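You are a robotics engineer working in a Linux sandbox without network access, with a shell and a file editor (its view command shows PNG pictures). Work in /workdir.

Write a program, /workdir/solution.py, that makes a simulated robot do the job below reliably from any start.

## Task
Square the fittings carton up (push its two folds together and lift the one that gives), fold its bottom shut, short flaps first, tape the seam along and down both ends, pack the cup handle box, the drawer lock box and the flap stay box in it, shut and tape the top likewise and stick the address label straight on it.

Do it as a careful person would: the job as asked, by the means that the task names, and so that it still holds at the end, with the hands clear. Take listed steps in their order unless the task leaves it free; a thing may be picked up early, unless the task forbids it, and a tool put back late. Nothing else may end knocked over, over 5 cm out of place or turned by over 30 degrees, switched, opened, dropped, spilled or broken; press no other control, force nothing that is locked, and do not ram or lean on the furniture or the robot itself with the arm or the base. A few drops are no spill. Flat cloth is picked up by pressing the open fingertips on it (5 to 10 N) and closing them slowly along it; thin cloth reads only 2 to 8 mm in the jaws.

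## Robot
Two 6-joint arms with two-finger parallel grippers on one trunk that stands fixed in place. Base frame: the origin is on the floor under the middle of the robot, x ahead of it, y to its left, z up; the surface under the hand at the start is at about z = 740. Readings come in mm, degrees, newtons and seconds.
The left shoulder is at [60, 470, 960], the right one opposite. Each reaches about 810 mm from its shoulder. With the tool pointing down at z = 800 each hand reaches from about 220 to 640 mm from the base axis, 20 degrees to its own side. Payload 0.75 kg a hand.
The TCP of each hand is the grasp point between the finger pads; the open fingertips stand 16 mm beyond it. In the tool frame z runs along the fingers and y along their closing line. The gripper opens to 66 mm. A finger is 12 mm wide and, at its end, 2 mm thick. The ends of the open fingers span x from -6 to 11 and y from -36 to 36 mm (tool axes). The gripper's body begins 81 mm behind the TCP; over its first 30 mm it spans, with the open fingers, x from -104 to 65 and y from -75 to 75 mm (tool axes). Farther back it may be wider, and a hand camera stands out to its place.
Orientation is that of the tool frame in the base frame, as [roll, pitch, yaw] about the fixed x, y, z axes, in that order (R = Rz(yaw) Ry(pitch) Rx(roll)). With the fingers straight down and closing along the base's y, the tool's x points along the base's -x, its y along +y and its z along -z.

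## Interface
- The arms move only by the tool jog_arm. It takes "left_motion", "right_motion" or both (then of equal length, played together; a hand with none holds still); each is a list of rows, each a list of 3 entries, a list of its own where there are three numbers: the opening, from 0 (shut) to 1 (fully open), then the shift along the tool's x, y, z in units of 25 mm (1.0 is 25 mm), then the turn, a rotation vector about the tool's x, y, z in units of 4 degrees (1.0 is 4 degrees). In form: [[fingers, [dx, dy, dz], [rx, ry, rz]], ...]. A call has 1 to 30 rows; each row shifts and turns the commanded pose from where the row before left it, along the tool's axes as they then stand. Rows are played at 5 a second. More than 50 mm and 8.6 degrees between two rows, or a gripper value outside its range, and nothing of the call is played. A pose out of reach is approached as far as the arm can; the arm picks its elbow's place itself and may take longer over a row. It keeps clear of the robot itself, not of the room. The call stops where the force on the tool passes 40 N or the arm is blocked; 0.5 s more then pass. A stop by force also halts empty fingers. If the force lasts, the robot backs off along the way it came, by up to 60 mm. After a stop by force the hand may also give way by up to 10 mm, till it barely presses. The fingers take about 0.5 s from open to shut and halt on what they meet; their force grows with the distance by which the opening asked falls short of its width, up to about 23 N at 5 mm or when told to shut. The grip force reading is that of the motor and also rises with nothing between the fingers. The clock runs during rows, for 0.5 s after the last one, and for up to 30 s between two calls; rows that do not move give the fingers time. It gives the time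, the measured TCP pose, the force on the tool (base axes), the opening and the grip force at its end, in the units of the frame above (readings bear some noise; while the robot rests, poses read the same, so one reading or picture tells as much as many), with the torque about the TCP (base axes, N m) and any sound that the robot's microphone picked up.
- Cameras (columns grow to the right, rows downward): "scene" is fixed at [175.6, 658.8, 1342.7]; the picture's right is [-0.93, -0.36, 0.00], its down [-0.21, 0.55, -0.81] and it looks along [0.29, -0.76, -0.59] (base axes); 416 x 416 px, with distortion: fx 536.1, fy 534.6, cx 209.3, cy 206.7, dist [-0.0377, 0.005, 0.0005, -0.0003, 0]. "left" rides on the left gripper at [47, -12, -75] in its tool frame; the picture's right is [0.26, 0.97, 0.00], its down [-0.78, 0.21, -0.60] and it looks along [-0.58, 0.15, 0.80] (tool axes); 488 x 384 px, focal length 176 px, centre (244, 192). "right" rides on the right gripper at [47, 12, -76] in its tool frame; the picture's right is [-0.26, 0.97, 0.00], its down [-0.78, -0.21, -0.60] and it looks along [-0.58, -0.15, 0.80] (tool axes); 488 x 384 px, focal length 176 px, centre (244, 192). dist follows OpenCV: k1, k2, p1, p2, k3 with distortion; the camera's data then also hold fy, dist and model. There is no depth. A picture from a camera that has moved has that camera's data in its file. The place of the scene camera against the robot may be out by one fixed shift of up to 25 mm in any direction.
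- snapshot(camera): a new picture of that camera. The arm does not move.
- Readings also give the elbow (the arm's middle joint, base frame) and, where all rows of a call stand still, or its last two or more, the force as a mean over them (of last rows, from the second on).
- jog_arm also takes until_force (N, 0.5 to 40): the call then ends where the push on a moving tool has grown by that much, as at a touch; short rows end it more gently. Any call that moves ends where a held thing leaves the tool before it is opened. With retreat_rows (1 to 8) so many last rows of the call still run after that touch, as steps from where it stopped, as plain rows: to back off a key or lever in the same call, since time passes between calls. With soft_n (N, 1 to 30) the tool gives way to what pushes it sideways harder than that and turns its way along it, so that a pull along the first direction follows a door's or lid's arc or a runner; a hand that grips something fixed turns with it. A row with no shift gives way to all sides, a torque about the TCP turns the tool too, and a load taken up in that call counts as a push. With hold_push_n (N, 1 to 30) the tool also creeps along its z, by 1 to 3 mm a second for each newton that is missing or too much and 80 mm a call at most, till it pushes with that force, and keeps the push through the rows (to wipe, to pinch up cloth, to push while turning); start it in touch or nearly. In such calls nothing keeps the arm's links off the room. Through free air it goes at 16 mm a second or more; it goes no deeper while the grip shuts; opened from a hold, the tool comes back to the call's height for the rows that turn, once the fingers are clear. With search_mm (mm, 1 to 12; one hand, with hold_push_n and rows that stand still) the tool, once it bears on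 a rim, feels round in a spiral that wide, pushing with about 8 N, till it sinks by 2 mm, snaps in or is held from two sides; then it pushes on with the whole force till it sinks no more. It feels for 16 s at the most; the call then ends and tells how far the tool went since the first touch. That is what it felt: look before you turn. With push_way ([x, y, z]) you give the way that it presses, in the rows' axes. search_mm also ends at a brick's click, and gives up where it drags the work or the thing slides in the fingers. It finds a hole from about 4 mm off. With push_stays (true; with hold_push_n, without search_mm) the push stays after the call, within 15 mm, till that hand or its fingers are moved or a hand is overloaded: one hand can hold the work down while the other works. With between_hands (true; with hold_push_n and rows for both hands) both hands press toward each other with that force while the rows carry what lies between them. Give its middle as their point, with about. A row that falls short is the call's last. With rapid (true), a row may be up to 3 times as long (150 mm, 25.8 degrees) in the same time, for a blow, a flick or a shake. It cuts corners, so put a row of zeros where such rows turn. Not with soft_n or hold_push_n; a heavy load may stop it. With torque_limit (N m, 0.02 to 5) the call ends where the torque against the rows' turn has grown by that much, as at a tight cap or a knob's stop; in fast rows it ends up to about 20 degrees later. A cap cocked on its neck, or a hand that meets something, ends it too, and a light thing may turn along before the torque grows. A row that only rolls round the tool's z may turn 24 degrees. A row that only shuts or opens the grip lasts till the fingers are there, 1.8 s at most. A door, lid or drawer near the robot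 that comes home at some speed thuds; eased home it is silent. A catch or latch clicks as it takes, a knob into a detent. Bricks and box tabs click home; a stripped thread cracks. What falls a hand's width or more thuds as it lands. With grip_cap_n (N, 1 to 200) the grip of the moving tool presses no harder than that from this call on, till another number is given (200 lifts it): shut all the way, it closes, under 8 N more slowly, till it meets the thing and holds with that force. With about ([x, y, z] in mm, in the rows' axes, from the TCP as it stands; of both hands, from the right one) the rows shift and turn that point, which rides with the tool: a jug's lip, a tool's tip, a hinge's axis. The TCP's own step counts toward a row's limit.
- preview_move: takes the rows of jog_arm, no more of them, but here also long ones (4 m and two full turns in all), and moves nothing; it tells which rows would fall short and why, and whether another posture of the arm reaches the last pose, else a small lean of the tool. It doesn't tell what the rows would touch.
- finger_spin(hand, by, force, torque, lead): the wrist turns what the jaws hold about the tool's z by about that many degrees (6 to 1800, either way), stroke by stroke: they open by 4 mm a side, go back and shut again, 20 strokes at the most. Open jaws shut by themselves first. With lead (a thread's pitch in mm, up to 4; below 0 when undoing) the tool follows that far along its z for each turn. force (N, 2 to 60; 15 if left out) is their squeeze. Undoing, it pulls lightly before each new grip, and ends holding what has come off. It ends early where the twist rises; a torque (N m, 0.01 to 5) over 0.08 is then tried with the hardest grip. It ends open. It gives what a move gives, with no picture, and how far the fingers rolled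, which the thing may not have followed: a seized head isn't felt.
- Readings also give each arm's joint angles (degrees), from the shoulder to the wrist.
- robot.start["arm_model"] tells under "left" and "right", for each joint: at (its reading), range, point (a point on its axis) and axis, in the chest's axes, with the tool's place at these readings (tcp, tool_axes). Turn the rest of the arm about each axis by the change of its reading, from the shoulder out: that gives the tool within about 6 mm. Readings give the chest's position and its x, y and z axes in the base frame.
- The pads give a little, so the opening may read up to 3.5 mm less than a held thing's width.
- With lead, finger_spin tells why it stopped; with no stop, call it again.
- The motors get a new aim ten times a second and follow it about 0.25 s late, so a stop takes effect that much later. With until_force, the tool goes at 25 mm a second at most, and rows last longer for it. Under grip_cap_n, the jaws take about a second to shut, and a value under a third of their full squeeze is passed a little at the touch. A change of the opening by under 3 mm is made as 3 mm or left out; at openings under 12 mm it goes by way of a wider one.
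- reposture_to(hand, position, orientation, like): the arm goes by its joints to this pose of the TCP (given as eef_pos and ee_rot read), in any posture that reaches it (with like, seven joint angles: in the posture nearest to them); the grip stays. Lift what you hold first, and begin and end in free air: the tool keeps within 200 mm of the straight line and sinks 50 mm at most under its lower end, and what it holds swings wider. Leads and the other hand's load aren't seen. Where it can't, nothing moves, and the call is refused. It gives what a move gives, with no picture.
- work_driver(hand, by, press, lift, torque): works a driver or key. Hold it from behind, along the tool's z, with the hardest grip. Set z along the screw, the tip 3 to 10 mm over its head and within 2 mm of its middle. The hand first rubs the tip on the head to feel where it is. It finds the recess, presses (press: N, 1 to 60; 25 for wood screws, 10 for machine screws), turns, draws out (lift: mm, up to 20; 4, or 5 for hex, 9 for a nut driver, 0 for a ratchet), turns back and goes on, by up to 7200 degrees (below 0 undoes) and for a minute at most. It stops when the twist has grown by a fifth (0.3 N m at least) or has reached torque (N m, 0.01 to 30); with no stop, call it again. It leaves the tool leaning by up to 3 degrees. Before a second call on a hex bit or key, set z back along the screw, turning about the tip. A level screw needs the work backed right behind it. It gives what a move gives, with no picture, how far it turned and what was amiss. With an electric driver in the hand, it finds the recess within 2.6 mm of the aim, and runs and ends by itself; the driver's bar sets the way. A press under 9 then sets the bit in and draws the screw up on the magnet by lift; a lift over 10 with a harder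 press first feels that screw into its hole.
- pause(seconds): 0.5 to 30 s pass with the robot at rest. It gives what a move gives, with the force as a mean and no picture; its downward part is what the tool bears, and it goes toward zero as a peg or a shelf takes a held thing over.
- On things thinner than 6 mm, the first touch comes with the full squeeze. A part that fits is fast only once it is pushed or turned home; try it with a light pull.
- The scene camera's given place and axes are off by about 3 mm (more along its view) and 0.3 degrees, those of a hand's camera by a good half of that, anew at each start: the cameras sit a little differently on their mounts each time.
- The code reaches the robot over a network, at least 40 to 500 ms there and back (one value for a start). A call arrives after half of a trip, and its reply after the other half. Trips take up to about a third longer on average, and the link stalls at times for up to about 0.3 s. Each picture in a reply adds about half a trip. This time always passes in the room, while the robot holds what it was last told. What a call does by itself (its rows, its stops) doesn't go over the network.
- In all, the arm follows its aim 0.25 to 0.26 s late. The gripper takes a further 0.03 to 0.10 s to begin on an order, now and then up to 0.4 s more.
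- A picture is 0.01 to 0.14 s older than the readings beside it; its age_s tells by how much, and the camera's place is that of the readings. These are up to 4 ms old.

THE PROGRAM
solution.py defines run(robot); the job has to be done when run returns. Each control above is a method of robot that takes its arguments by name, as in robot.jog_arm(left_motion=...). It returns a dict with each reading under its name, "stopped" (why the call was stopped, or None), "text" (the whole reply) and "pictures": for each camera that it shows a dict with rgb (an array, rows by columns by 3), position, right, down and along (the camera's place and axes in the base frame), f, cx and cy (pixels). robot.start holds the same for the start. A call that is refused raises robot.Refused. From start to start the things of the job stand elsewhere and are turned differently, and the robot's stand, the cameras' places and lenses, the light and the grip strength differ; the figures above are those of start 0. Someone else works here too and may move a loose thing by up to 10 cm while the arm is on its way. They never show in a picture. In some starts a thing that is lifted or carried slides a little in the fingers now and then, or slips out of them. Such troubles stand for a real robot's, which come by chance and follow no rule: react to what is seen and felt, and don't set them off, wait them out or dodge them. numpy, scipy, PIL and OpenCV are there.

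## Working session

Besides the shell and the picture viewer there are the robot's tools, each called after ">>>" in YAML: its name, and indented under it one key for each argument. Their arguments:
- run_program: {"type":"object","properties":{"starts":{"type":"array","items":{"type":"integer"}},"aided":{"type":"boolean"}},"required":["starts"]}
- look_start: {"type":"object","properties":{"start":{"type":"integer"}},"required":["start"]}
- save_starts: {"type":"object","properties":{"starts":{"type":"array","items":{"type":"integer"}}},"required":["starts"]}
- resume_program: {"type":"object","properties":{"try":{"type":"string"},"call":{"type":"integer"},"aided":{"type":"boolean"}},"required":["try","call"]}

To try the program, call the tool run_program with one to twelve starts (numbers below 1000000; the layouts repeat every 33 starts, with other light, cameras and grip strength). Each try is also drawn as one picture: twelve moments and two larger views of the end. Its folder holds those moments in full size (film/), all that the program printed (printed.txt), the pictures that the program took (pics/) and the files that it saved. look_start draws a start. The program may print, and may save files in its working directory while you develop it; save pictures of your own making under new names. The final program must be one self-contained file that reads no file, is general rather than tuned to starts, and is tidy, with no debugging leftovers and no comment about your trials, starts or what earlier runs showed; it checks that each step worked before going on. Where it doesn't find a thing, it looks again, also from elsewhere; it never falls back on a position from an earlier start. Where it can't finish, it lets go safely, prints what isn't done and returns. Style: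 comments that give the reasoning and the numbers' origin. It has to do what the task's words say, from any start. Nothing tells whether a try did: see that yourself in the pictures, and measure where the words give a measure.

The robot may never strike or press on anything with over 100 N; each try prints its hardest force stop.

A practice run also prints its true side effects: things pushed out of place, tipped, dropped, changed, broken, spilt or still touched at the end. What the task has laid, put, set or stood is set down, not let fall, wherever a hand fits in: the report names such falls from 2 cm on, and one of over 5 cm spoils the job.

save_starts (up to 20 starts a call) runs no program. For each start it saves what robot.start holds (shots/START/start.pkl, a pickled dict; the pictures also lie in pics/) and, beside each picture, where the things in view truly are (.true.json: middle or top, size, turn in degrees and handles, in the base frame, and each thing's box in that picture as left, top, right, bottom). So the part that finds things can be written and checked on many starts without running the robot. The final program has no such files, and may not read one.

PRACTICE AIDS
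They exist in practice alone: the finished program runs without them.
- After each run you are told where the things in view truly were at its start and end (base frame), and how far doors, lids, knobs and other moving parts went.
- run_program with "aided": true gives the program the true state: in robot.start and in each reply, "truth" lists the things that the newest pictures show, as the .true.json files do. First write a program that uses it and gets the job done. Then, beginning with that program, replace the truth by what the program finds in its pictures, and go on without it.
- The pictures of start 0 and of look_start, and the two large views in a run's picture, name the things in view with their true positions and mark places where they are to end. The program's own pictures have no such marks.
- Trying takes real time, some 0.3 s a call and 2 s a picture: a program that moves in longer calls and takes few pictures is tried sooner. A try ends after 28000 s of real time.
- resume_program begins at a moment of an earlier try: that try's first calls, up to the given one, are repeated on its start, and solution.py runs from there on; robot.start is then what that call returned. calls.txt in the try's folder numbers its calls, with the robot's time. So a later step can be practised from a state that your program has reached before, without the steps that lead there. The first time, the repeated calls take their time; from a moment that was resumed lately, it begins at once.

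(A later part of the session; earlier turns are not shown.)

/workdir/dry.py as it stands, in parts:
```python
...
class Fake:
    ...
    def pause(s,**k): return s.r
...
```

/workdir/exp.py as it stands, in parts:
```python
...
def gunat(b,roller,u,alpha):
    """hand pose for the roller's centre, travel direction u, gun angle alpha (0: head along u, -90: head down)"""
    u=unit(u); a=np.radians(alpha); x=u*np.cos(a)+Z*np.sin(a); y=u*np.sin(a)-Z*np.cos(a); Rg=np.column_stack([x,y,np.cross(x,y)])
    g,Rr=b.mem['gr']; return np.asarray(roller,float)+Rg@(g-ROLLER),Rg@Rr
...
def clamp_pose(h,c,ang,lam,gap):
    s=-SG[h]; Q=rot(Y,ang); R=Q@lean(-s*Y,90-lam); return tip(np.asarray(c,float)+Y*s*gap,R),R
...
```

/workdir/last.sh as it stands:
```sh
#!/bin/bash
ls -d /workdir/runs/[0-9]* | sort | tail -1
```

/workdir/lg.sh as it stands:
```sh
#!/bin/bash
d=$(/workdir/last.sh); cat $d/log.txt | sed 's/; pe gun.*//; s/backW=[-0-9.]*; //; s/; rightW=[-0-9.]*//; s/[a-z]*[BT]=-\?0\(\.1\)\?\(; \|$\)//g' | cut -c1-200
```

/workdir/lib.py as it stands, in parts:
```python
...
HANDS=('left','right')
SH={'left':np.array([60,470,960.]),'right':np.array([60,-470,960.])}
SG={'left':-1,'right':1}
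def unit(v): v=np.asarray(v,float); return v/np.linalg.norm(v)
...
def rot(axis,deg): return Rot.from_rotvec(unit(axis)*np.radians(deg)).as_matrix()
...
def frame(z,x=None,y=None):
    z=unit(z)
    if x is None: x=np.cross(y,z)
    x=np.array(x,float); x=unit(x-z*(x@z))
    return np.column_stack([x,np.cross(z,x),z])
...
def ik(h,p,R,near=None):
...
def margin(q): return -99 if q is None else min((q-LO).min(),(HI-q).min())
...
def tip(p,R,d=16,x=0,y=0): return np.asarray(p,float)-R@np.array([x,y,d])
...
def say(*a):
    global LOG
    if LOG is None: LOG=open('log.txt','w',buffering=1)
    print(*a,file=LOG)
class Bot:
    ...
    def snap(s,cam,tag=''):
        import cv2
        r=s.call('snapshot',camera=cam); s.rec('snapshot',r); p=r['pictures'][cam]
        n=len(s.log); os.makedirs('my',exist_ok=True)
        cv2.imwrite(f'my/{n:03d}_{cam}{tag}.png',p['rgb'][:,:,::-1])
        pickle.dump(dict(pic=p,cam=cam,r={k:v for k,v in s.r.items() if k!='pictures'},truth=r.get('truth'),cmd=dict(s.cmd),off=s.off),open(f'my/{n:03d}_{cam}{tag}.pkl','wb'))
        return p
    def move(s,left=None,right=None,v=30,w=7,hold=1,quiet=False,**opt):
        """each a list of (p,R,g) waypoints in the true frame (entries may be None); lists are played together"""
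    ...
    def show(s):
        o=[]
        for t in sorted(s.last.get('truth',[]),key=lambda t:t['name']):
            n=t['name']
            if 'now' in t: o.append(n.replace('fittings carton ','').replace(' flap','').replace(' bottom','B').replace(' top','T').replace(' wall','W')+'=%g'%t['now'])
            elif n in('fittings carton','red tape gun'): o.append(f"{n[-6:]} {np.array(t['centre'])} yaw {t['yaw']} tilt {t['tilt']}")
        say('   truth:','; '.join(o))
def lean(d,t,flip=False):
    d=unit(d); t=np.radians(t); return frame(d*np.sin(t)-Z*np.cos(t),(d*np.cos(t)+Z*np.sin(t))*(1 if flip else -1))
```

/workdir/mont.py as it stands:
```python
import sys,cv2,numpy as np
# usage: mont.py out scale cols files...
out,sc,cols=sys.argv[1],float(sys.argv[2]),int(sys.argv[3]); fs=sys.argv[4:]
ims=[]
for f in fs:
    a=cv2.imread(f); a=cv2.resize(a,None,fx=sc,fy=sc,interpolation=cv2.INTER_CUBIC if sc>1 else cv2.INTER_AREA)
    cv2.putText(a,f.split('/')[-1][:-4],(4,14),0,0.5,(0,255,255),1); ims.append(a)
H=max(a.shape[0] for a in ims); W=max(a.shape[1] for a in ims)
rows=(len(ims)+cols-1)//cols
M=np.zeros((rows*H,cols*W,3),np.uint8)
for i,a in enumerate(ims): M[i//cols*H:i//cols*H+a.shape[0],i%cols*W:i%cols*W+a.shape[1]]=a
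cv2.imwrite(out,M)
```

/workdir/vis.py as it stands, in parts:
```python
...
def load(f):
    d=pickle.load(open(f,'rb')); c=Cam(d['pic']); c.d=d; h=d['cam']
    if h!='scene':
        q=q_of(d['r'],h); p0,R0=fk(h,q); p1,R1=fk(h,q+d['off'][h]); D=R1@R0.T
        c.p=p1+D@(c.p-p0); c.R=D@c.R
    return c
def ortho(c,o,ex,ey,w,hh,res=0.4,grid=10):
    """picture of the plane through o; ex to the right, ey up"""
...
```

```bash
cd /workdir; d=$(./last.sh); ./lg.sh | sed 's/ o 6[0-9.]*//g; s/ a[0-9.]* / /g' ; python3 mont.py tmp/a.png 1 4 $d/my/*scene.png 
```

```text
#24 t=58.5 l [380. -41. 778.] err [ 4.   3.6 -1.5] F [ 3. -0. -3.] | r [ 380. -265.  901.] err [1.9 0.9 3.3] F [ 1. -1.  3.]
   truth: carton [ 384. -172.  742.] yaw -90.0 tilt 0; leftW=101.7; 
#25 t=59.9 l [380. -44. 798.] err [5.3 3.2 1.4] F [1. 2. 2.] | r [ 380. -260.  900.] err [ 2.  -1.8  1.8] F [ 1. -2.  2.]
   truth: carton [ 384. -190.  743.] yaw -90.0 tilt 1; leftW=108.9; 
#26 t=61.2 l [380. -49. 813.] err [ 4.8  3.7 -0.9] F [-1.  2. -0.] | r [ 380. -248.  897.] err [ 2.3 -2.6  1.4] F [ 1. -2.  2.]
   truth: carton [ 376. -209.  754.] yaw -92.0 tilt 4; leftW=123.6; 
#27 t=62.4 l [380. -54. 826.] err [ 8.1  6.1 -2.4] F [-3.  8.  0.] | r [ 380. -233.  891.] err [ 2.5 -4.7  0.8] F [-1. -4.  2.]
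   truth: carton [ 375. -213.  765.] yaw -95.0 tilt 8; frontT=0.3; leftW=135; 
#28 t=63.5 l [380. -59. 830.] err [20.1 17.6 -7.8] F [-1. 14. -2.] | r [ 380. -219.  886.] err [  8.9 -16.1   0. ] F [ -3. -13.   5.]
   truth: carton [ 388. -206.  761.] yaw -96.0 tilt 9; frontT=2.2; leftW=135; 
#30 t=65.3 l [380. -46. 806.] err [1.3 0.1 1.2] F [ 3. -2. -4.] | r [ 380. -235.  893.] err [1.5 0.5 2.2] F [ 1. -0. -2.]
   truth: carton [ 380. -218.  742.] yaw -90.0 tilt 0; frontT=1.3; leftW=119.9; 
#31 t=66.8 l [380. -40. 781.] err [-0.4 -0.2  1.2] F [ 1.  0. -2.] | r [ 380. -247.  898.] err [1.6 1.1 1.7] F [ 1.  0. -2.]
   truth: carton [ 380. -218.  742.] yaw -90.0 tilt 0; frontT=1.3; leftW=117; 
#32 t=68.2 l [380. -40. 761.] err [ 0.3 -1.7  7.1] F [-1.  1.  1.] | r [ 380. -261.  902.] err [1.1 3.8 3.4] F [-1.  0.  1.]
   truth: carton [ 380. -218.  742.] yaw -90.0 tilt 0; frontT=1.2; leftW=111.8; 
#33 t=69.8 l [380. -39. 756.] err [ 1.2 -0.9  5.3] F [-2.  2.  0.] | r [ 380. -287.  905.] err [1.2 5.2 7.2] F [3. 2. 6.]
   truth: carton [ 381. -219.  742.] yaw -90.0 tilt 0; frontT=1.2; leftW=102.5; 
#34 t=71.3 l [380. -31. 751.] err [-0.8 -4.5  6.3] F [ 1. -5.  2.] | r [ 380. -312.  910.] err [0.9 4.1 6.5] F [ 1. -0.  5.]
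   truth: carton [ 381. -219.  742.] yaw -90.0 tilt 0; frontT=1.2; leftW=92.8; 
#35 t=72.8 l [380.   9. 811.] err [-1.7 -0.5  1.6] F [ 3. -4. -2.] | r [ 380. -352.  930.] err [-0.7  1.7  0.5] F [ 0. -0. -3.]
   truth: carton [ 380. -219.  742.] yaw -90.0 tilt 0; frontT=1.2; leftW=82.9; 
#37 t=74.5 l [380. -54. 854.] err [-1.  -1.1  2.5] F [-3.  3.  1.] | r [ 380. -384.  854.] err [1.2 3.  1.5] F [-2.  1.  2.]
#38 t=75.8 l [380. -69. 821.] err [ 0.8 -0.6  4.2] F [-2.  2.  0.] | r [ 380. -369.  821.] err [1.8 2.6 2.2] F [-2. -1.  1.]
#39 t=78.2 l [ 380. -102.  821.] err [17.3 12.7  1.6] F [-5. 18.  6.] | r [ 380. -336.  821.] err [  8.1 -13.9   0.5] F [  2. -15.  -1.]
   truth: carton [ 395. -199.  742.] yaw -92.0 tilt 0; frontT=1.2; leftW=74.2; 
#40 t=80.5 l [ 380. -102.  911.] err [16.5 13.2 -6.8] F [ 2.  7. -3.] | r [ 380. -336.  911.] err [  7.  -12.2   1.1] F [  4. -10.  -2.]
   truth: carton [ 394. -200.  826.] yaw -92.0 tilt 2; frontT=1.2; leftW=73.1; 
#42 t=88.1 l [344. -33. 907.] err [18.1 11.9  0.9] F [-2. 12.  0.] | r [ 344. -267.  907.] err [  8.5 -11.2   0.8] F [ -2. -11.  -0.]
   truth: carton [ 277. -132.  910.] yaw -92.0 tilt 91; frontT=1.2; leftW=79.3; 
#43 t=90.3 l [344. -33. 867.] err [19.5 12.7  1.6] F [-2. 13.  4.] | r [ 344. -267.  867.] err [  8.8 -10.9   1. ] F [ -2. -12.   0.]
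   truth: carton [ 278. -132.  870.] yaw -92.0 tilt 91; frontT=1.2; leftW=79.6; 
#44 t=92.2 l [344.  10. 867.] err [-1.6 -1.6  1.9] F [ 2. -2. -4.] | r [ 344. -310.  867.] err [0.7 3.9 1.4] F [-2.  1.  1.]
   truth: carton [ 267. -135.  866.] yaw -90.0 tilt 90; frontT=1.2; leftW=79.6; 
#46 t=96.1 l [ 340.   30. 1079.] err [-1.3  1.   1.8] F [ 0. -1. -2.] | r [ 340. -330. 1079.] err [-0.7 -0.4 -0.1] F [ 0.  0. -2.]
   truth: carton [ 267. -135.  866.] yaw -90.0 tilt 90; leftW=79.6; 
```

View /workdir/tmp/a.png

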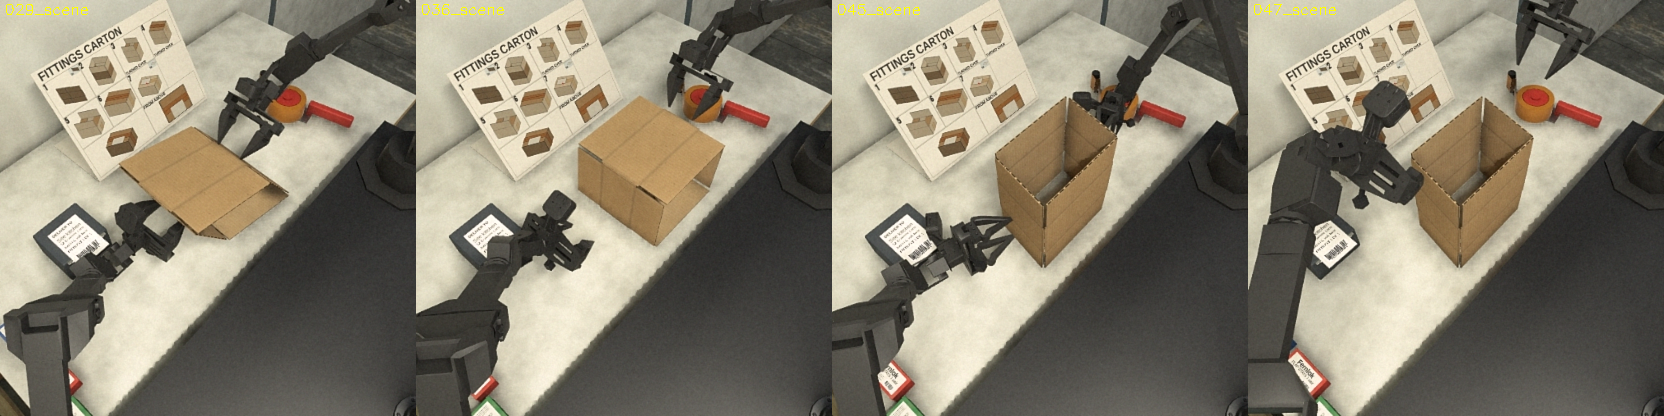

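```bash
cd /workdir
cat > solution.py <<'EOF'
import sys; sys.path.insert(0,'/workdir')
from exp import *
def run(robot):
    b=Bot(robot,'022',47)
    both=lambda L,**k: b.move(**{h:[clamp_pose(h,*a) for a in L] for h in HANDS},quiet=True,**k)
    S=np.array([342,-148,870.])
    both([(S,0,20,150)])
    for T in (0.5,5,25):
        both([(S,0,15,100)],v=6); b.show(); b.pause(T); both([(S,0,15,135)],v=6,hold=3); say('held',T); b.show()
    b.pause(10); b.show()
    both([(S+Z*60,0,15,150),(S+Z*180,0,15,150)])
    R=frame(-Z,-Y)
    b.move(right=([330,-300,1080],frame(X,Z),0.0),left=([330,-120,1080],lean(-Y,54+36)),hold=3); b.snap('left')
    b.move(right=([330,-300,1080],frame(X,-Y),0.0),hold=3); b.snap('left')
    b.move(right=([330,-300,1080],frame(X,-Y),1.0),hold=3); b.snap('left')
EOF
python3 dry.py 27 022 47 2>&1 | tail -5
```

```text
dry lines 13
```

```bash
cd /workdir; sed -i 's/\[330,-300,1080\]/[470,-290,1080]/g; s/\[330,-120,1080\]/[380,-140,1100]/' solution.py; python3 dry.py 27 022 47 2>&1 | tail -5
```

```text
dry lines 13
```

>>> resume_program:
  try: "runs/022_start27"
  call: 47
  aided: true

```text
start 27: the program ran to its end; ended at 169 s after 18 calls; force stops 0; side effects: none; picture: runs/023_start27/film.png
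truly, at the start (base frame, mm): fittings carton middle [380.0, -155.0, 742.0], turned -90.0 degrees; cup handle box middle [277.0, 168.0, 761.0], turned 119.0 degrees; fittings carton inside top [335.0, -155.0, 818.0], turned -90.0 degrees; drawer lock box middle [398.0, 225.0, 760.0], turned -78.0 degrees; flap stay box middle [404.0, 70.0, 757.0], turned -167.0 degrees; address label middle [505.0, 140.0, 815.0], turned -90.0 degrees; fittings carton back wall middle [380.0, -305.0, 751.0], turned to 178.0 degrees (shut 90.0, open 0.0); fittings carton back bottom flap middle [291.0, -305.0, 751.0], turned to 0.0 degrees (shut 90.0, open 0.0); fittings carton left wall middle [380.0, -120.0, 748.0], turned to 2.0 degrees (shut 90.0, open 0.0); fittings carton front bottom flap middle [291.0, -155.0, 742.0], turned to 0.0 degrees (shut 90.0, open 0.0); fittings carton left bottom flap middle [295.0, -120.0, 748.0], turned to 0.0 degrees (shut 90.0, open 0.0); fittings carton back top flap middle [469.0, -305.0, 751.0], turned to 0.0 degrees (shut 90.0, open 0.0); fittings carton front top flap middle [469.0, -155.0, 742.0], turned to 0.0 degrees (shut 90.0, open 0.0); fittings carton left top flap middle [465.0, -120.0, 748.0], turned to 0.0 degrees (shut 90.0, open 0.0); label feeder middle [531.0, 140.0, 777.0], turned -90.0 degrees; leaflet middle [739.0, -230.0, 873.0], turned -90.0 degrees
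truly, at the end (base frame, mm): fittings carton middle [279.0, -104.0, 866.0], turned -82.0 degrees; cup handle box middle [252.0, 399.0, 761.0], turned 90.0 degrees; fittings carton inside top [355.0, -92.0, 911.0], turned -82.0 degrees; drawer lock box middle [448.0, 346.0, 760.0], turned 1.0 degrees; address label middle [505.0, 140.0, 815.0], turned -90.0 degrees; fittings carton back bottom flap middle [431.0, -127.0, 955.0], turned to 0.0 degrees (shut 90.0, open 0.0); fittings carton right bottom flap middle [371.0, -225.0, 951.0], turned to 1.4 degrees (shut 90.0, open 0.0); fittings carton front bottom flap middle [279.0, -104.0, 955.0], turned to 0.1 degrees (shut 90.0, open 0.0); fittings carton left bottom flap middle [339.0, -5.0, 951.0], turned to -0.0 degrees (shut 90.0, open 0.0); fittings carton back wall middle [431.0, -127.0, 866.0], turned to 107.7 degrees (shut 90.0, open 0.0); fittings carton right wall middle [371.0, -226.0, 866.0], turned to 72.3 degrees (shut 90.0, open 0.0); fittings carton left wall middle [339.0, -5.0, 866.0], turned to 72.3 degrees (shut 90.0, open 0.0); fittings carton right top flap middle [370.0, -227.0, 781.0], turned to -0.8 degrees (shut 90.0, open 0.0); fittings carton back top flap middle [426.0, -128.0, 778.0], turned to 6.4 degrees (shut 90.0, open 0.0); fittings carton front top flap middle [278.0, -104.0, 778.0], turned to -1.4 degrees (shut 90.0, open 0.0); fittings carton left top flap middle [339.0, -5.0, 781.0], turned to -0.0 degrees (shut 90.0, open 0.0)
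truly, parts that move: fittings carton back wall turns from 90 (shut) to 0 (open) degrees: 178 at the start, 45 to 178 on the way, 107.7 at the end; fittings carton back bottom flap turns from 90 (shut) to 0 (open) degrees: 0 at the start, 0 to 0 on the way, 0 at the end; fittings carton left wall turns from 90 (shut) to 0 (open) degrees: 2 at the start, 2 to 135 on the way, 72.3 at the end; fittings carton front bottom flap turns from 90 (shut) to 0 (open) degrees: 0 at the start, 0 to 0.1 on the way, 0.1 at the end; fittings carton left bottom flap turns from 90 (shut) to 0 (open) degrees: 0 at the start, 0 to 0 on the way, -0 at the end; fittings carton back top flap turns from 90 (shut) to 0 (open) degrees: 0 at the start, 0 to 18.5 on the way, 6.4 at the end; fittings carton front top flap turns from 90 (shut) to 0 (open) degrees: 0 at the start, -5.8 to 2.2 on the way, -1.4 at the end; fittings carton left top flap turns from 90 (shut) to 0 (open) degrees: 0 at the start, 0 to 0 on the way, -0 at the end
```

```bash
cd /workdir; d=$(./last.sh); ./lg.sh | sed 's/ o 6[0-9.]*//g; s/ a[0-9.]* / /g' ; python3 -c "
from vis import *
import glob
ims=[]
for f in sorted(glob.glob('$d/my/*left.pkl')):
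    c=load(f); ims.append(ortho(c,[370,-290,1080],-X,Z,280,260,0.5))
cv2.imwrite('tmp/a.png',np.hstack(ims))
"
```

```text
   truth: carton [ 280. -146.  866.] yaw -94.0 tilt 90; backT=4.2; leftW=93; 
held 0.5
   truth: carton [ 268. -146.  866.] yaw -91.0 tilt 90; frontT=1.1; leftW=90.9; 
   truth: carton [ 282. -147.  866.] yaw -94.0 tilt 90; frontT=-3; leftW=93.5; 
held 5
   truth: carton [ 270. -147.  866.] yaw -92.0 tilt 90; frontT=0.8; leftW=91.6; 
   truth: carton [ 284. -147.  866.] yaw -95.0 tilt 90; frontT=-3.6; leftW=94.6; 
held 25
   truth: carton [ 272. -146.  866.] yaw -92.0 tilt 90; frontT=1; leftW=91.9; 
   truth: carton [ 272. -146.  866.] yaw -92.0 tilt 90; frontT=1; leftW=91.9; 
#60 t=163.3 l [ 380. -140. 1100.] err [0.2 0.7 1.3] F [-3.  4. -0.] | r [ 470. -290. 1080.] err [-1.7  2.3 24.5] F [-4. -1. 24.] o 0.0
#62 t=167.2 r [ 470. -290. 1080.] err [-0.  -0.1 -0.4] F [1. 1. 1.] o 0.0
#64 t=169.1 r [ 470. -290. 1080.] err [-0.2 -0.4 -1.3] F [0. 0. 0.]
```

View /workdir/tmp/a.png

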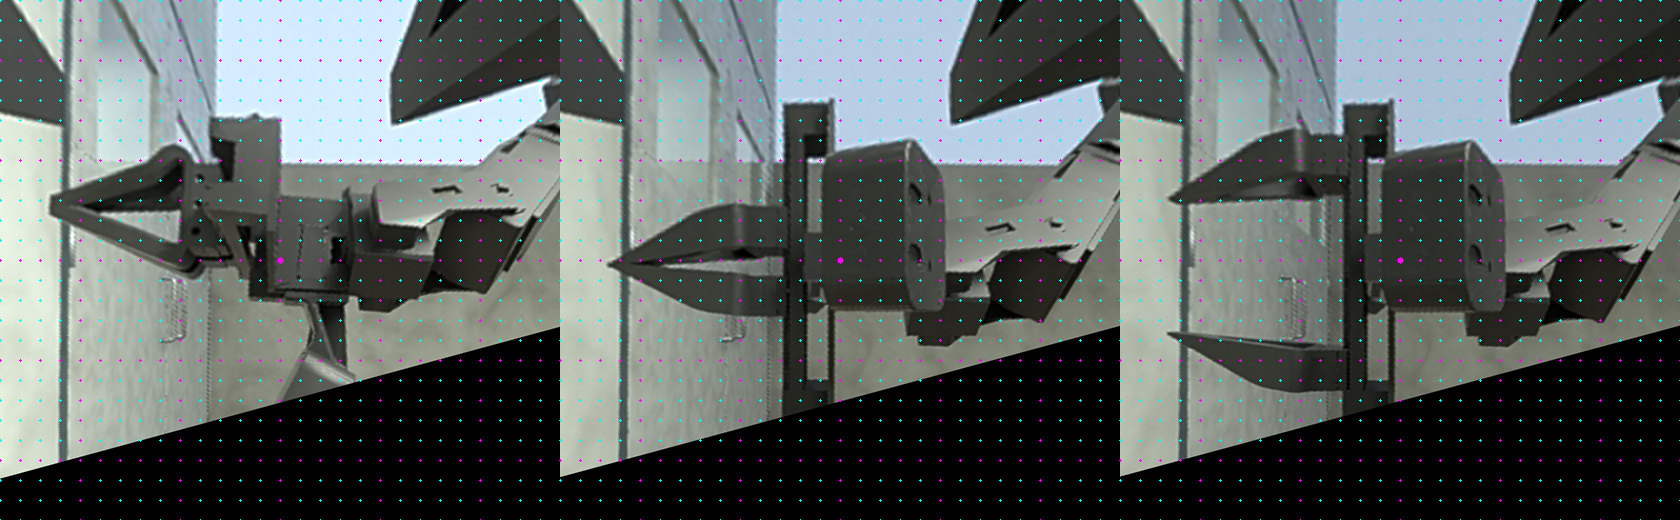

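```bash
cd /workdir
cat >> exp.py <<'EOF'
def flap_pose(h,c,u,a,r=48,zh=913,ln=18,off=4):
    s=-SG[h]; a=np.radians(a); o=u*s; R=rot(np.cross(Z,o),ln)@frame(-Z,-np.cross(u,Z))
    return tip(np.array([c[0],c[1],zh])+o*111+r*(Z*np.cos(a)-o*np.sin(a))+off*(o*np.cos(a)+Z*np.sin(a)),R),R,0.0
EOF
cat > solution.py <<'EOF'
import sys; sys.path.insert(0,'/workdir')
from exp import *
def run(robot):
    b=Bot(robot,'023',58)
    both=lambda f,L,**k: b.move(**{h:[f(h,*a) for a in L] for h in HANDS},**k)
    S=np.array([347,-149,870.]); u=unit([0.035,1,0])
    both(clamp_pose,[(S+Z*100,0,30,175)],quiet=True)
    fl=lambda h,a,r=48,off=4: flap_pose(h,S,u,a,r,off=off)
    both(fl,[(0,55,40)],quiet=True); b.snap('scene'); b.snap('left')
    both(fl,[(0,55,15)]+[(a,) for a in range(15,61,15)],v=10); b.show()
    both(fl,[(30,),(0,55,15)],v=10,hold=3,quiet=True); b.show()
    for top in (90,115,135):
        both(fl,[(a,) for a in np.linspace(15,top,8)],v=10); b.show()
        if top==135: b.snap('scene')
        both(fl,[(a,) for a in np.linspace(top,15,8)],v=12,hold=3,quiet=True); b.show()
    b.pause(10); b.snap('scene'); b.show()
EOF
python3 dry.py 27 023 58 2>&1 | tail -5; python3 -c "
from exp import *
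for h in HANDS: p,R,_=flap_pose(h,[347,-149],Y,135); print(p,R[:,2],ik(h,p,R))"
```

```text
dry lines 13
[347.   -69.83 897.1 ] [ 0.   -0.31 -0.95] [59.02 46.76 49.89  9.87 68.08 56.56]
[ 347.   -228.17  897.1 ] [ 0.    0.31 -0.95] [ 32.11   5.56 117.98  20.45  48.52  19.55]
```

>>> resume_program:
  try: "runs/023_start27"
  call: 58
  aided: true

```text
start 27: the program ran to its end; ended at 197 s after 15 calls; force stops 0; side effects: none; picture: runs/024_start27/film.png
truly, at the start (base frame, mm): fittings carton middle [380.0, -155.0, 742.0], turned -90.0 degrees; cup handle box middle [277.0, 168.0, 761.0], turned 119.0 degrees; fittings carton inside top [335.0, -155.0, 818.0], turned -90.0 degrees; drawer lock box middle [398.0, 225.0, 760.0], turned -78.0 degrees; flap stay box middle [404.0, 70.0, 757.0], turned -167.0 degrees; address label middle [505.0, 140.0, 815.0], turned -90.0 degrees; fittings carton back wall middle [380.0, -305.0, 751.0], turned to 178.0 degrees (shut 90.0, open 0.0); fittings carton back bottom flap middle [291.0, -305.0, 751.0], turned to 0.0 degrees (shut 90.0, open 0.0); fittings carton left wall middle [380.0, -120.0, 748.0], turned to 2.0 degrees (shut 90.0, open 0.0); fittings carton front bottom flap middle [291.0, -155.0, 742.0], turned to 0.0 degrees (shut 90.0, open 0.0); fittings carton left bottom flap middle [295.0, -120.0, 748.0], turned to 0.0 degrees (shut 90.0, open 0.0); fittings carton back top flap middle [469.0, -305.0, 751.0], turned to 0.0 degrees (shut 90.0, open 0.0); fittings carton front top flap middle [469.0, -155.0, 742.0], turned to 0.0 degrees (shut 90.0, open 0.0); fittings carton left top flap middle [465.0, -120.0, 748.0], turned to 0.0 degrees (shut 90.0, open 0.0);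 label feeder middle [531.0, 140.0, 777.0], turned -90.0 degrees; leaflet middle [739.0, -230.0, 873.0], turned -90.0 degrees
truly, at the end (base frame, mm): fittings carton middle [275.0, -146.0, 866.0], turned -91.0 degrees; fittings carton inside top [352.0, -148.0, 911.0], turned -91.0 degrees; drawer lock box middle [448.0, 346.0, 760.0], turned 1.0 degrees; flap stay box middle [339.0, 347.0, 757.0], turned -180.0 degrees; address label middle [505.0, 140.0, 815.0], turned -90.0 degrees; fittings carton right bottom flap middle [351.0, -227.0, 929.0], turned to 66.3 degrees (shut 90.0, open 0.0); fittings carton left bottom flap middle [353.0, -72.0, 931.0], turned to 62.3 degrees (shut 90.0, open 0.0); fittings carton right wall middle [349.0, -262.0, 866.0], turned to 88.0 degrees (shut 90.0, open 0.0); fittings carton left wall middle [355.0, -38.0, 866.0], turned to 88.0 degrees (shut 90.0, open 0.0); fittings carton front bottom flap middle [275.0, -146.0, 955.0], turned to 0.1 degrees (shut 90.0, open 0.0); fittings carton back bottom flap middle [429.0, -155.0, 955.0], turned to -0.1 degrees (shut 90.0, open 0.0); fittings carton back wall middle [429.0, -155.0, 866.0], turned to 92.0 degrees (shut 90.0, open 0.0); fittings carton right top flap middle [349.0, -262.0, 782.0], turned to -0.0 degrees (shut 90.0, open 0.0); fittings carton left top flap middle [355.0, -38.0, 782.0], turned to -0.0 degrees (shut 90.0, open 0.0); fittings carton front top flap middle [276.0, -146.0, 778.0], turned to 1.4 degrees (shut 90.0, open 0.0); fittings carton back top flap middle [428.0, -155.0, 778.0], turned to 0.3 degrees (shut 90.0, open 0.0)
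truly, parts that move: fittings carton back wall turns from 90 (shut) to 0 (open) degrees: 178 at the start, 84.5 to 178 on the way, 92 at the end; fittings carton back bottom flap turns from 90 (shut) to 0 (open) degrees: 0 at the start, -0.1 to 0 on the way, -0.1 at the end; fittings carton left wall turns from 90 (shut) to 0 (open) degrees: 2 at the start, 2 to 95.6 on the way, 88 at the end; fittings carton front bottom flap turns from 90 (shut) to 0 (open) degrees: 0 at the start, 0 to 0.1 on the way, 0.1 at the end; fittings carton left bottom flap turns from 90 (shut) to 0 (open) degrees: 0 at the start, 0 to 120.2 on the way, 62.3 at the end; fittings carton back top flap turns from 90 (shut) to 0 (open) degrees: 0 at the start, -0.5 to 4.2 on the way, 0.3 at the end; fittings carton front top flap turns from 90 (shut) to 0 (open) degrees: 0 at the start, -3.6 to 2.4 on the way, 1.4 at the end; fittings carton left top flap turns from 90 (shut) to 0 (open) degrees: 0 at the start, 0 to 0 on the way, -0 at the end
```

```bash
cd /workdir; d=$(./last.sh); ./lg.sh | sed 's/ o [0-9.]*//g; s/ a[0-9.]* / /g' ; python3 mont.py tmp/a.png 1 4 $d/my/*.png 
```

```text
#63 t=163.5 l [350. -73. 956.] err [7.5 5.6 6.3] F [-3.  9.  2.] | r [ 344. -225.  956.] err [ 5.2 -5.1  2.1] F [-1. -5.  4.]
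   truth: carton [ 276. -145.  866.] yaw -93.0 tilt 90; backT=3; frontT=0.3; leftB=48; leftW=89.9; rightB=51; 
   truth: carton [ 273. -144.  866.] yaw -92.0 tilt 90; backT=1.2; frontT=1.5; leftB=21.6; leftW=88.5; rightB=23.2; 
#65 t=168.8 l [349. -81. 932.] err [3.3 1.3 6.9] F [ 1. -2.  6.] | r [ 345. -217.  932.] err [ 3.3 -1.5  3.2] F [-0. -1.  5.]
   truth: carton [ 275. -145.  866.] yaw -92.0 tilt 90; backT=1.5; frontT=1.6; leftB=78.5; leftW=88.6; rightB=83.9; 
   truth: carton [ 273. -145.  866.] yaw -92.0 tilt 90; backT=0.3; frontT=2.1; leftB=39; leftW=88.4; rightB=41.9; 
#67 t=175.4 l [349. -78. 912.] err [-0.8 -2.6 11.8] F [ 4. -8.  4.] | r [ 345. -220.  912.] err [2.1 1.  3.7] F [1. 0. 5.]
   truth: carton [ 274. -146.  866.] yaw -91.0 tilt 90; backT=-0.3; frontT=2.4; leftB=97.7; leftW=88; rightB=108.6; 
   truth: carton [ 274. -146.  866.] yaw -91.0 tilt 90; backT=-0.3; frontT=1.9; leftB=49.9; leftW=87.8; rightB=55.7; 
#69 t=181.9 l [350. -70. 897.] err [-2.5 -3.3 10. ] F [ 3. -8.  2.] | r [ 344. -228.  897.] err [0.3 4.2 3.5] F [0. 2. 4.]
   truth: carton [ 274. -146.  866.] yaw -91.0 tilt 90; backT=-0.5; frontT=2.3; leftB=120.2; leftW=88; rightB=126.6; 
   truth: carton [ 275. -146.  866.] yaw -91.0 tilt 90; frontT=1.4; leftB=62.3; leftW=88; rightB=66.3; 
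   truth: carton [ 275. -146.  866.] yaw -91.0 tilt 90; backT=0.3; frontT=1.4; leftB=62.3; leftW=88; rightB=66.3; 
```

View /workdir/tmp/a.png

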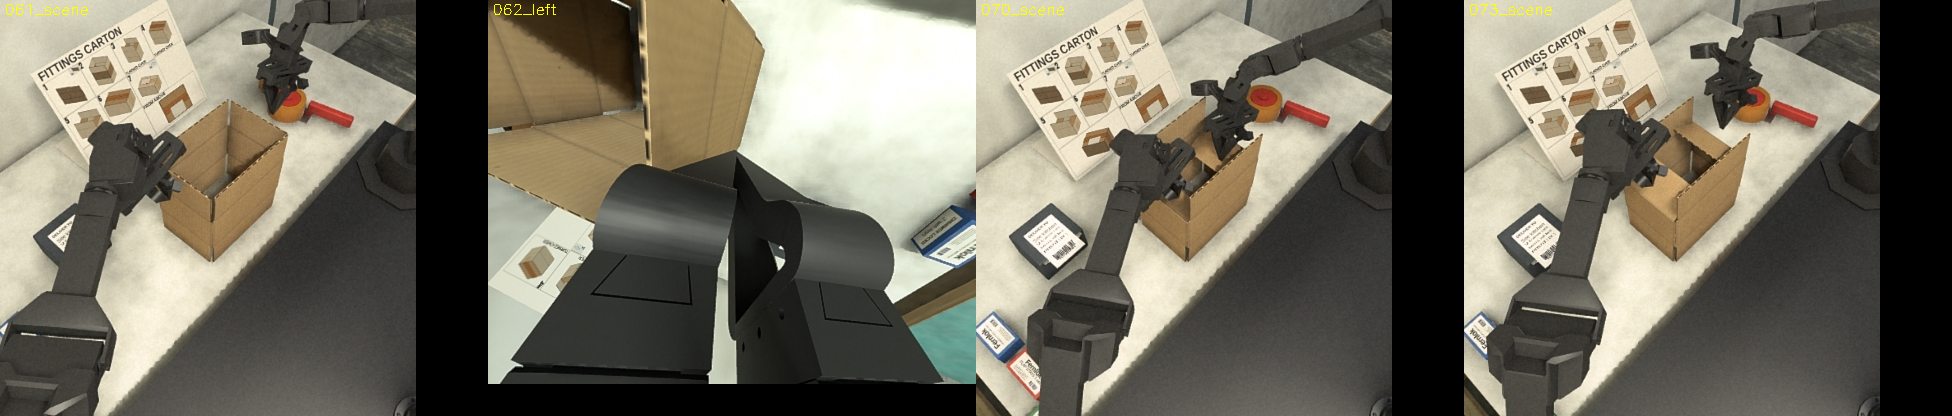

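```bash
cd /workdir
cat > tmp/srch.py <<'EOF'
import sys; sys.path.insert(0,'/workdir')
from exp import *
import itertools
class B: pass
b=B(); b.mem={}
def grasp(beta,flip,x0): return np.array([x0,0,-7.]),lean(X,beta,flip)
def path(c,psi,top,a0=-100,a1=-135):
    u=np.array([np.cos(np.radians(psi)),np.sin(np.radians(psi)),0]); C=np.array([*c,top])
    L=[(-135,-55,a0),(-124,-55,a0),(-124,0,a0),(-110,12,a0),(-50,12,a0),(0,12,a0),(60,12,(a0+a1)/2),(110,12,a1),(124,0,a1),(124,-55,a1),(124,-55,a1+20),(160,-40,a1+20)]
    return [gunat(b,C+u*s+Z*z,u,a) for s,z,a in L]
def score(P,h='right'):
    best=-99
    for q0 in ([0,0,90,0,60,0],[0,0,90,0,-60,0],[0,0,90,90,60,-90],[0,0,90,-90,60,90]):
        q=np.array(q0,float); m=99; Q=[]
        for i,(p,R) in enumerate(P):
            q1=ik(h,p,R,q)
            if q1 is None: return -99,None
            if i and np.abs(q1-q).max()>50: m=min(m,-50)
            q=q1; w=p-R[:,2]*200-SH[h]; Q.append(q)
            m=min(m,margin(q),abs(q[4])-10,(600-np.linalg.norm(w))/2,(np.hypot(w[0],w[1])-150)/2)
        if m>best: best=m; BQ=Q
    return best,BQ
if __name__=='__main__':
  for beta,flip in((50,False),(35,False),(45,True),(30,True)):
    b.mem['gr']=grasp(beta,flip,30); print('beta',beta,'flip',flip)
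    for psi in (90,105,120,135,150,165,180,195,210):
        print(psi,' '.join('%4d'%min(score(path((x,y),psi,t))[0] for t in(920,845)) for x in(340,400) for y in(-50,-100,-150,-200,-250)))
EOF
python3 tmp/srch.py
```

```text
beta 50 flip False
90  -99  -99  -99  -99  -99  -99  -99  -99  -99  -99
105  -99  -99  -99  -99    6  -99  -99  -99  -99    1
120  -99  -99  -99    4  -50  -99  -99  -99    0  -50
135  -99    0  -50  -50  -50  -99  -50  -50  -50  -50
150  -50  -50  -50  -50  -50  -50  -50  -50  -50  -50
165  -50  -50  -50  -50  -50  -50  -50  -50  -50  -50
180  -50  -50  -50  -50  -50  -99  -50  -50  -50  -50
195  -99  -50  -50  -50  -63  -99  -99  -50  -50  -59
210  -99  -99  -50  -57  -50  -99  -99  -99  -99  -18
beta 35 flip False
90  -99  -99  -99  -99    0  -99  -99  -99  -99  -99
105  -99  -99  -99    6    5  -99  -99  -99    2    0
120  -99  -99    1   -5  -50  -99  -99   -3  -50  -50
135   -3  -50  -50  -50  -50  -50  -50  -50  -50  -50
150  -50  -50  -50  -50  -50  -50  -50  -50  -50  -50
165  -50  -50  -50  -50  -50  -50  -50  -50  -50  -50
180  -50  -50  -50  -50  -50  -50  -50  -50  -50  -50
195  -50  -50  -50  -58  -66  -99  -50  -50  -38  -41
210  -99  -23  -36  -34  -20  -99  -99  -99  -99    3
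beta 45 flip True
90  -99  -99  -99  -99  -99  -99  -99  -99  -99  -99
105  -99  -99  -99  -99   14  -99  -99  -99  -99    9
120  -99  -99    0    9    9  -99  -99    0    9    9
135  -99    9    9   11  -50  -99   12   11   13  -50
150   14   14  -50  -50  -50   19  -50  -50  -50  -50
165  -50  -50  -50  -50  -50  -50  -50  -50  -50  -50
180  -50  -50  -50  -50  -50  -50  -50  -50  -50  -50
195  -50  -50  -50  -50  -71  -99  -99  -50  -42  -55
210  -99  -99  -47  -49  -50  -99  -99  -99  -99  -11
beta 30 flip True
90  -99  -99  -99  -99    2  -99  -99  -99  -99    0
105  -99  -99  -99   14    2  -99  -99  -99    7  -50
120  -99    1  -50  -50  -50  -99    1  -50  -50  -50
135  -50   -5  -50  -50  -50  -50  -50    0  -50  -50
150  -50  -50  -50  -50  -50  -50  -50  -50  -50  -50
165  -50  -50  -50  -50  -50  -50  -50  -50  -50  -50
180  -50  -50  -50  -50  -50  -50  -50  -50  -50  -50
195  -50  -50  -50  -59  -60  -99  -50  -20  -34  -35
210  -99  -19  -30  -27  -25  -99  -99  -99   -2  -11
```

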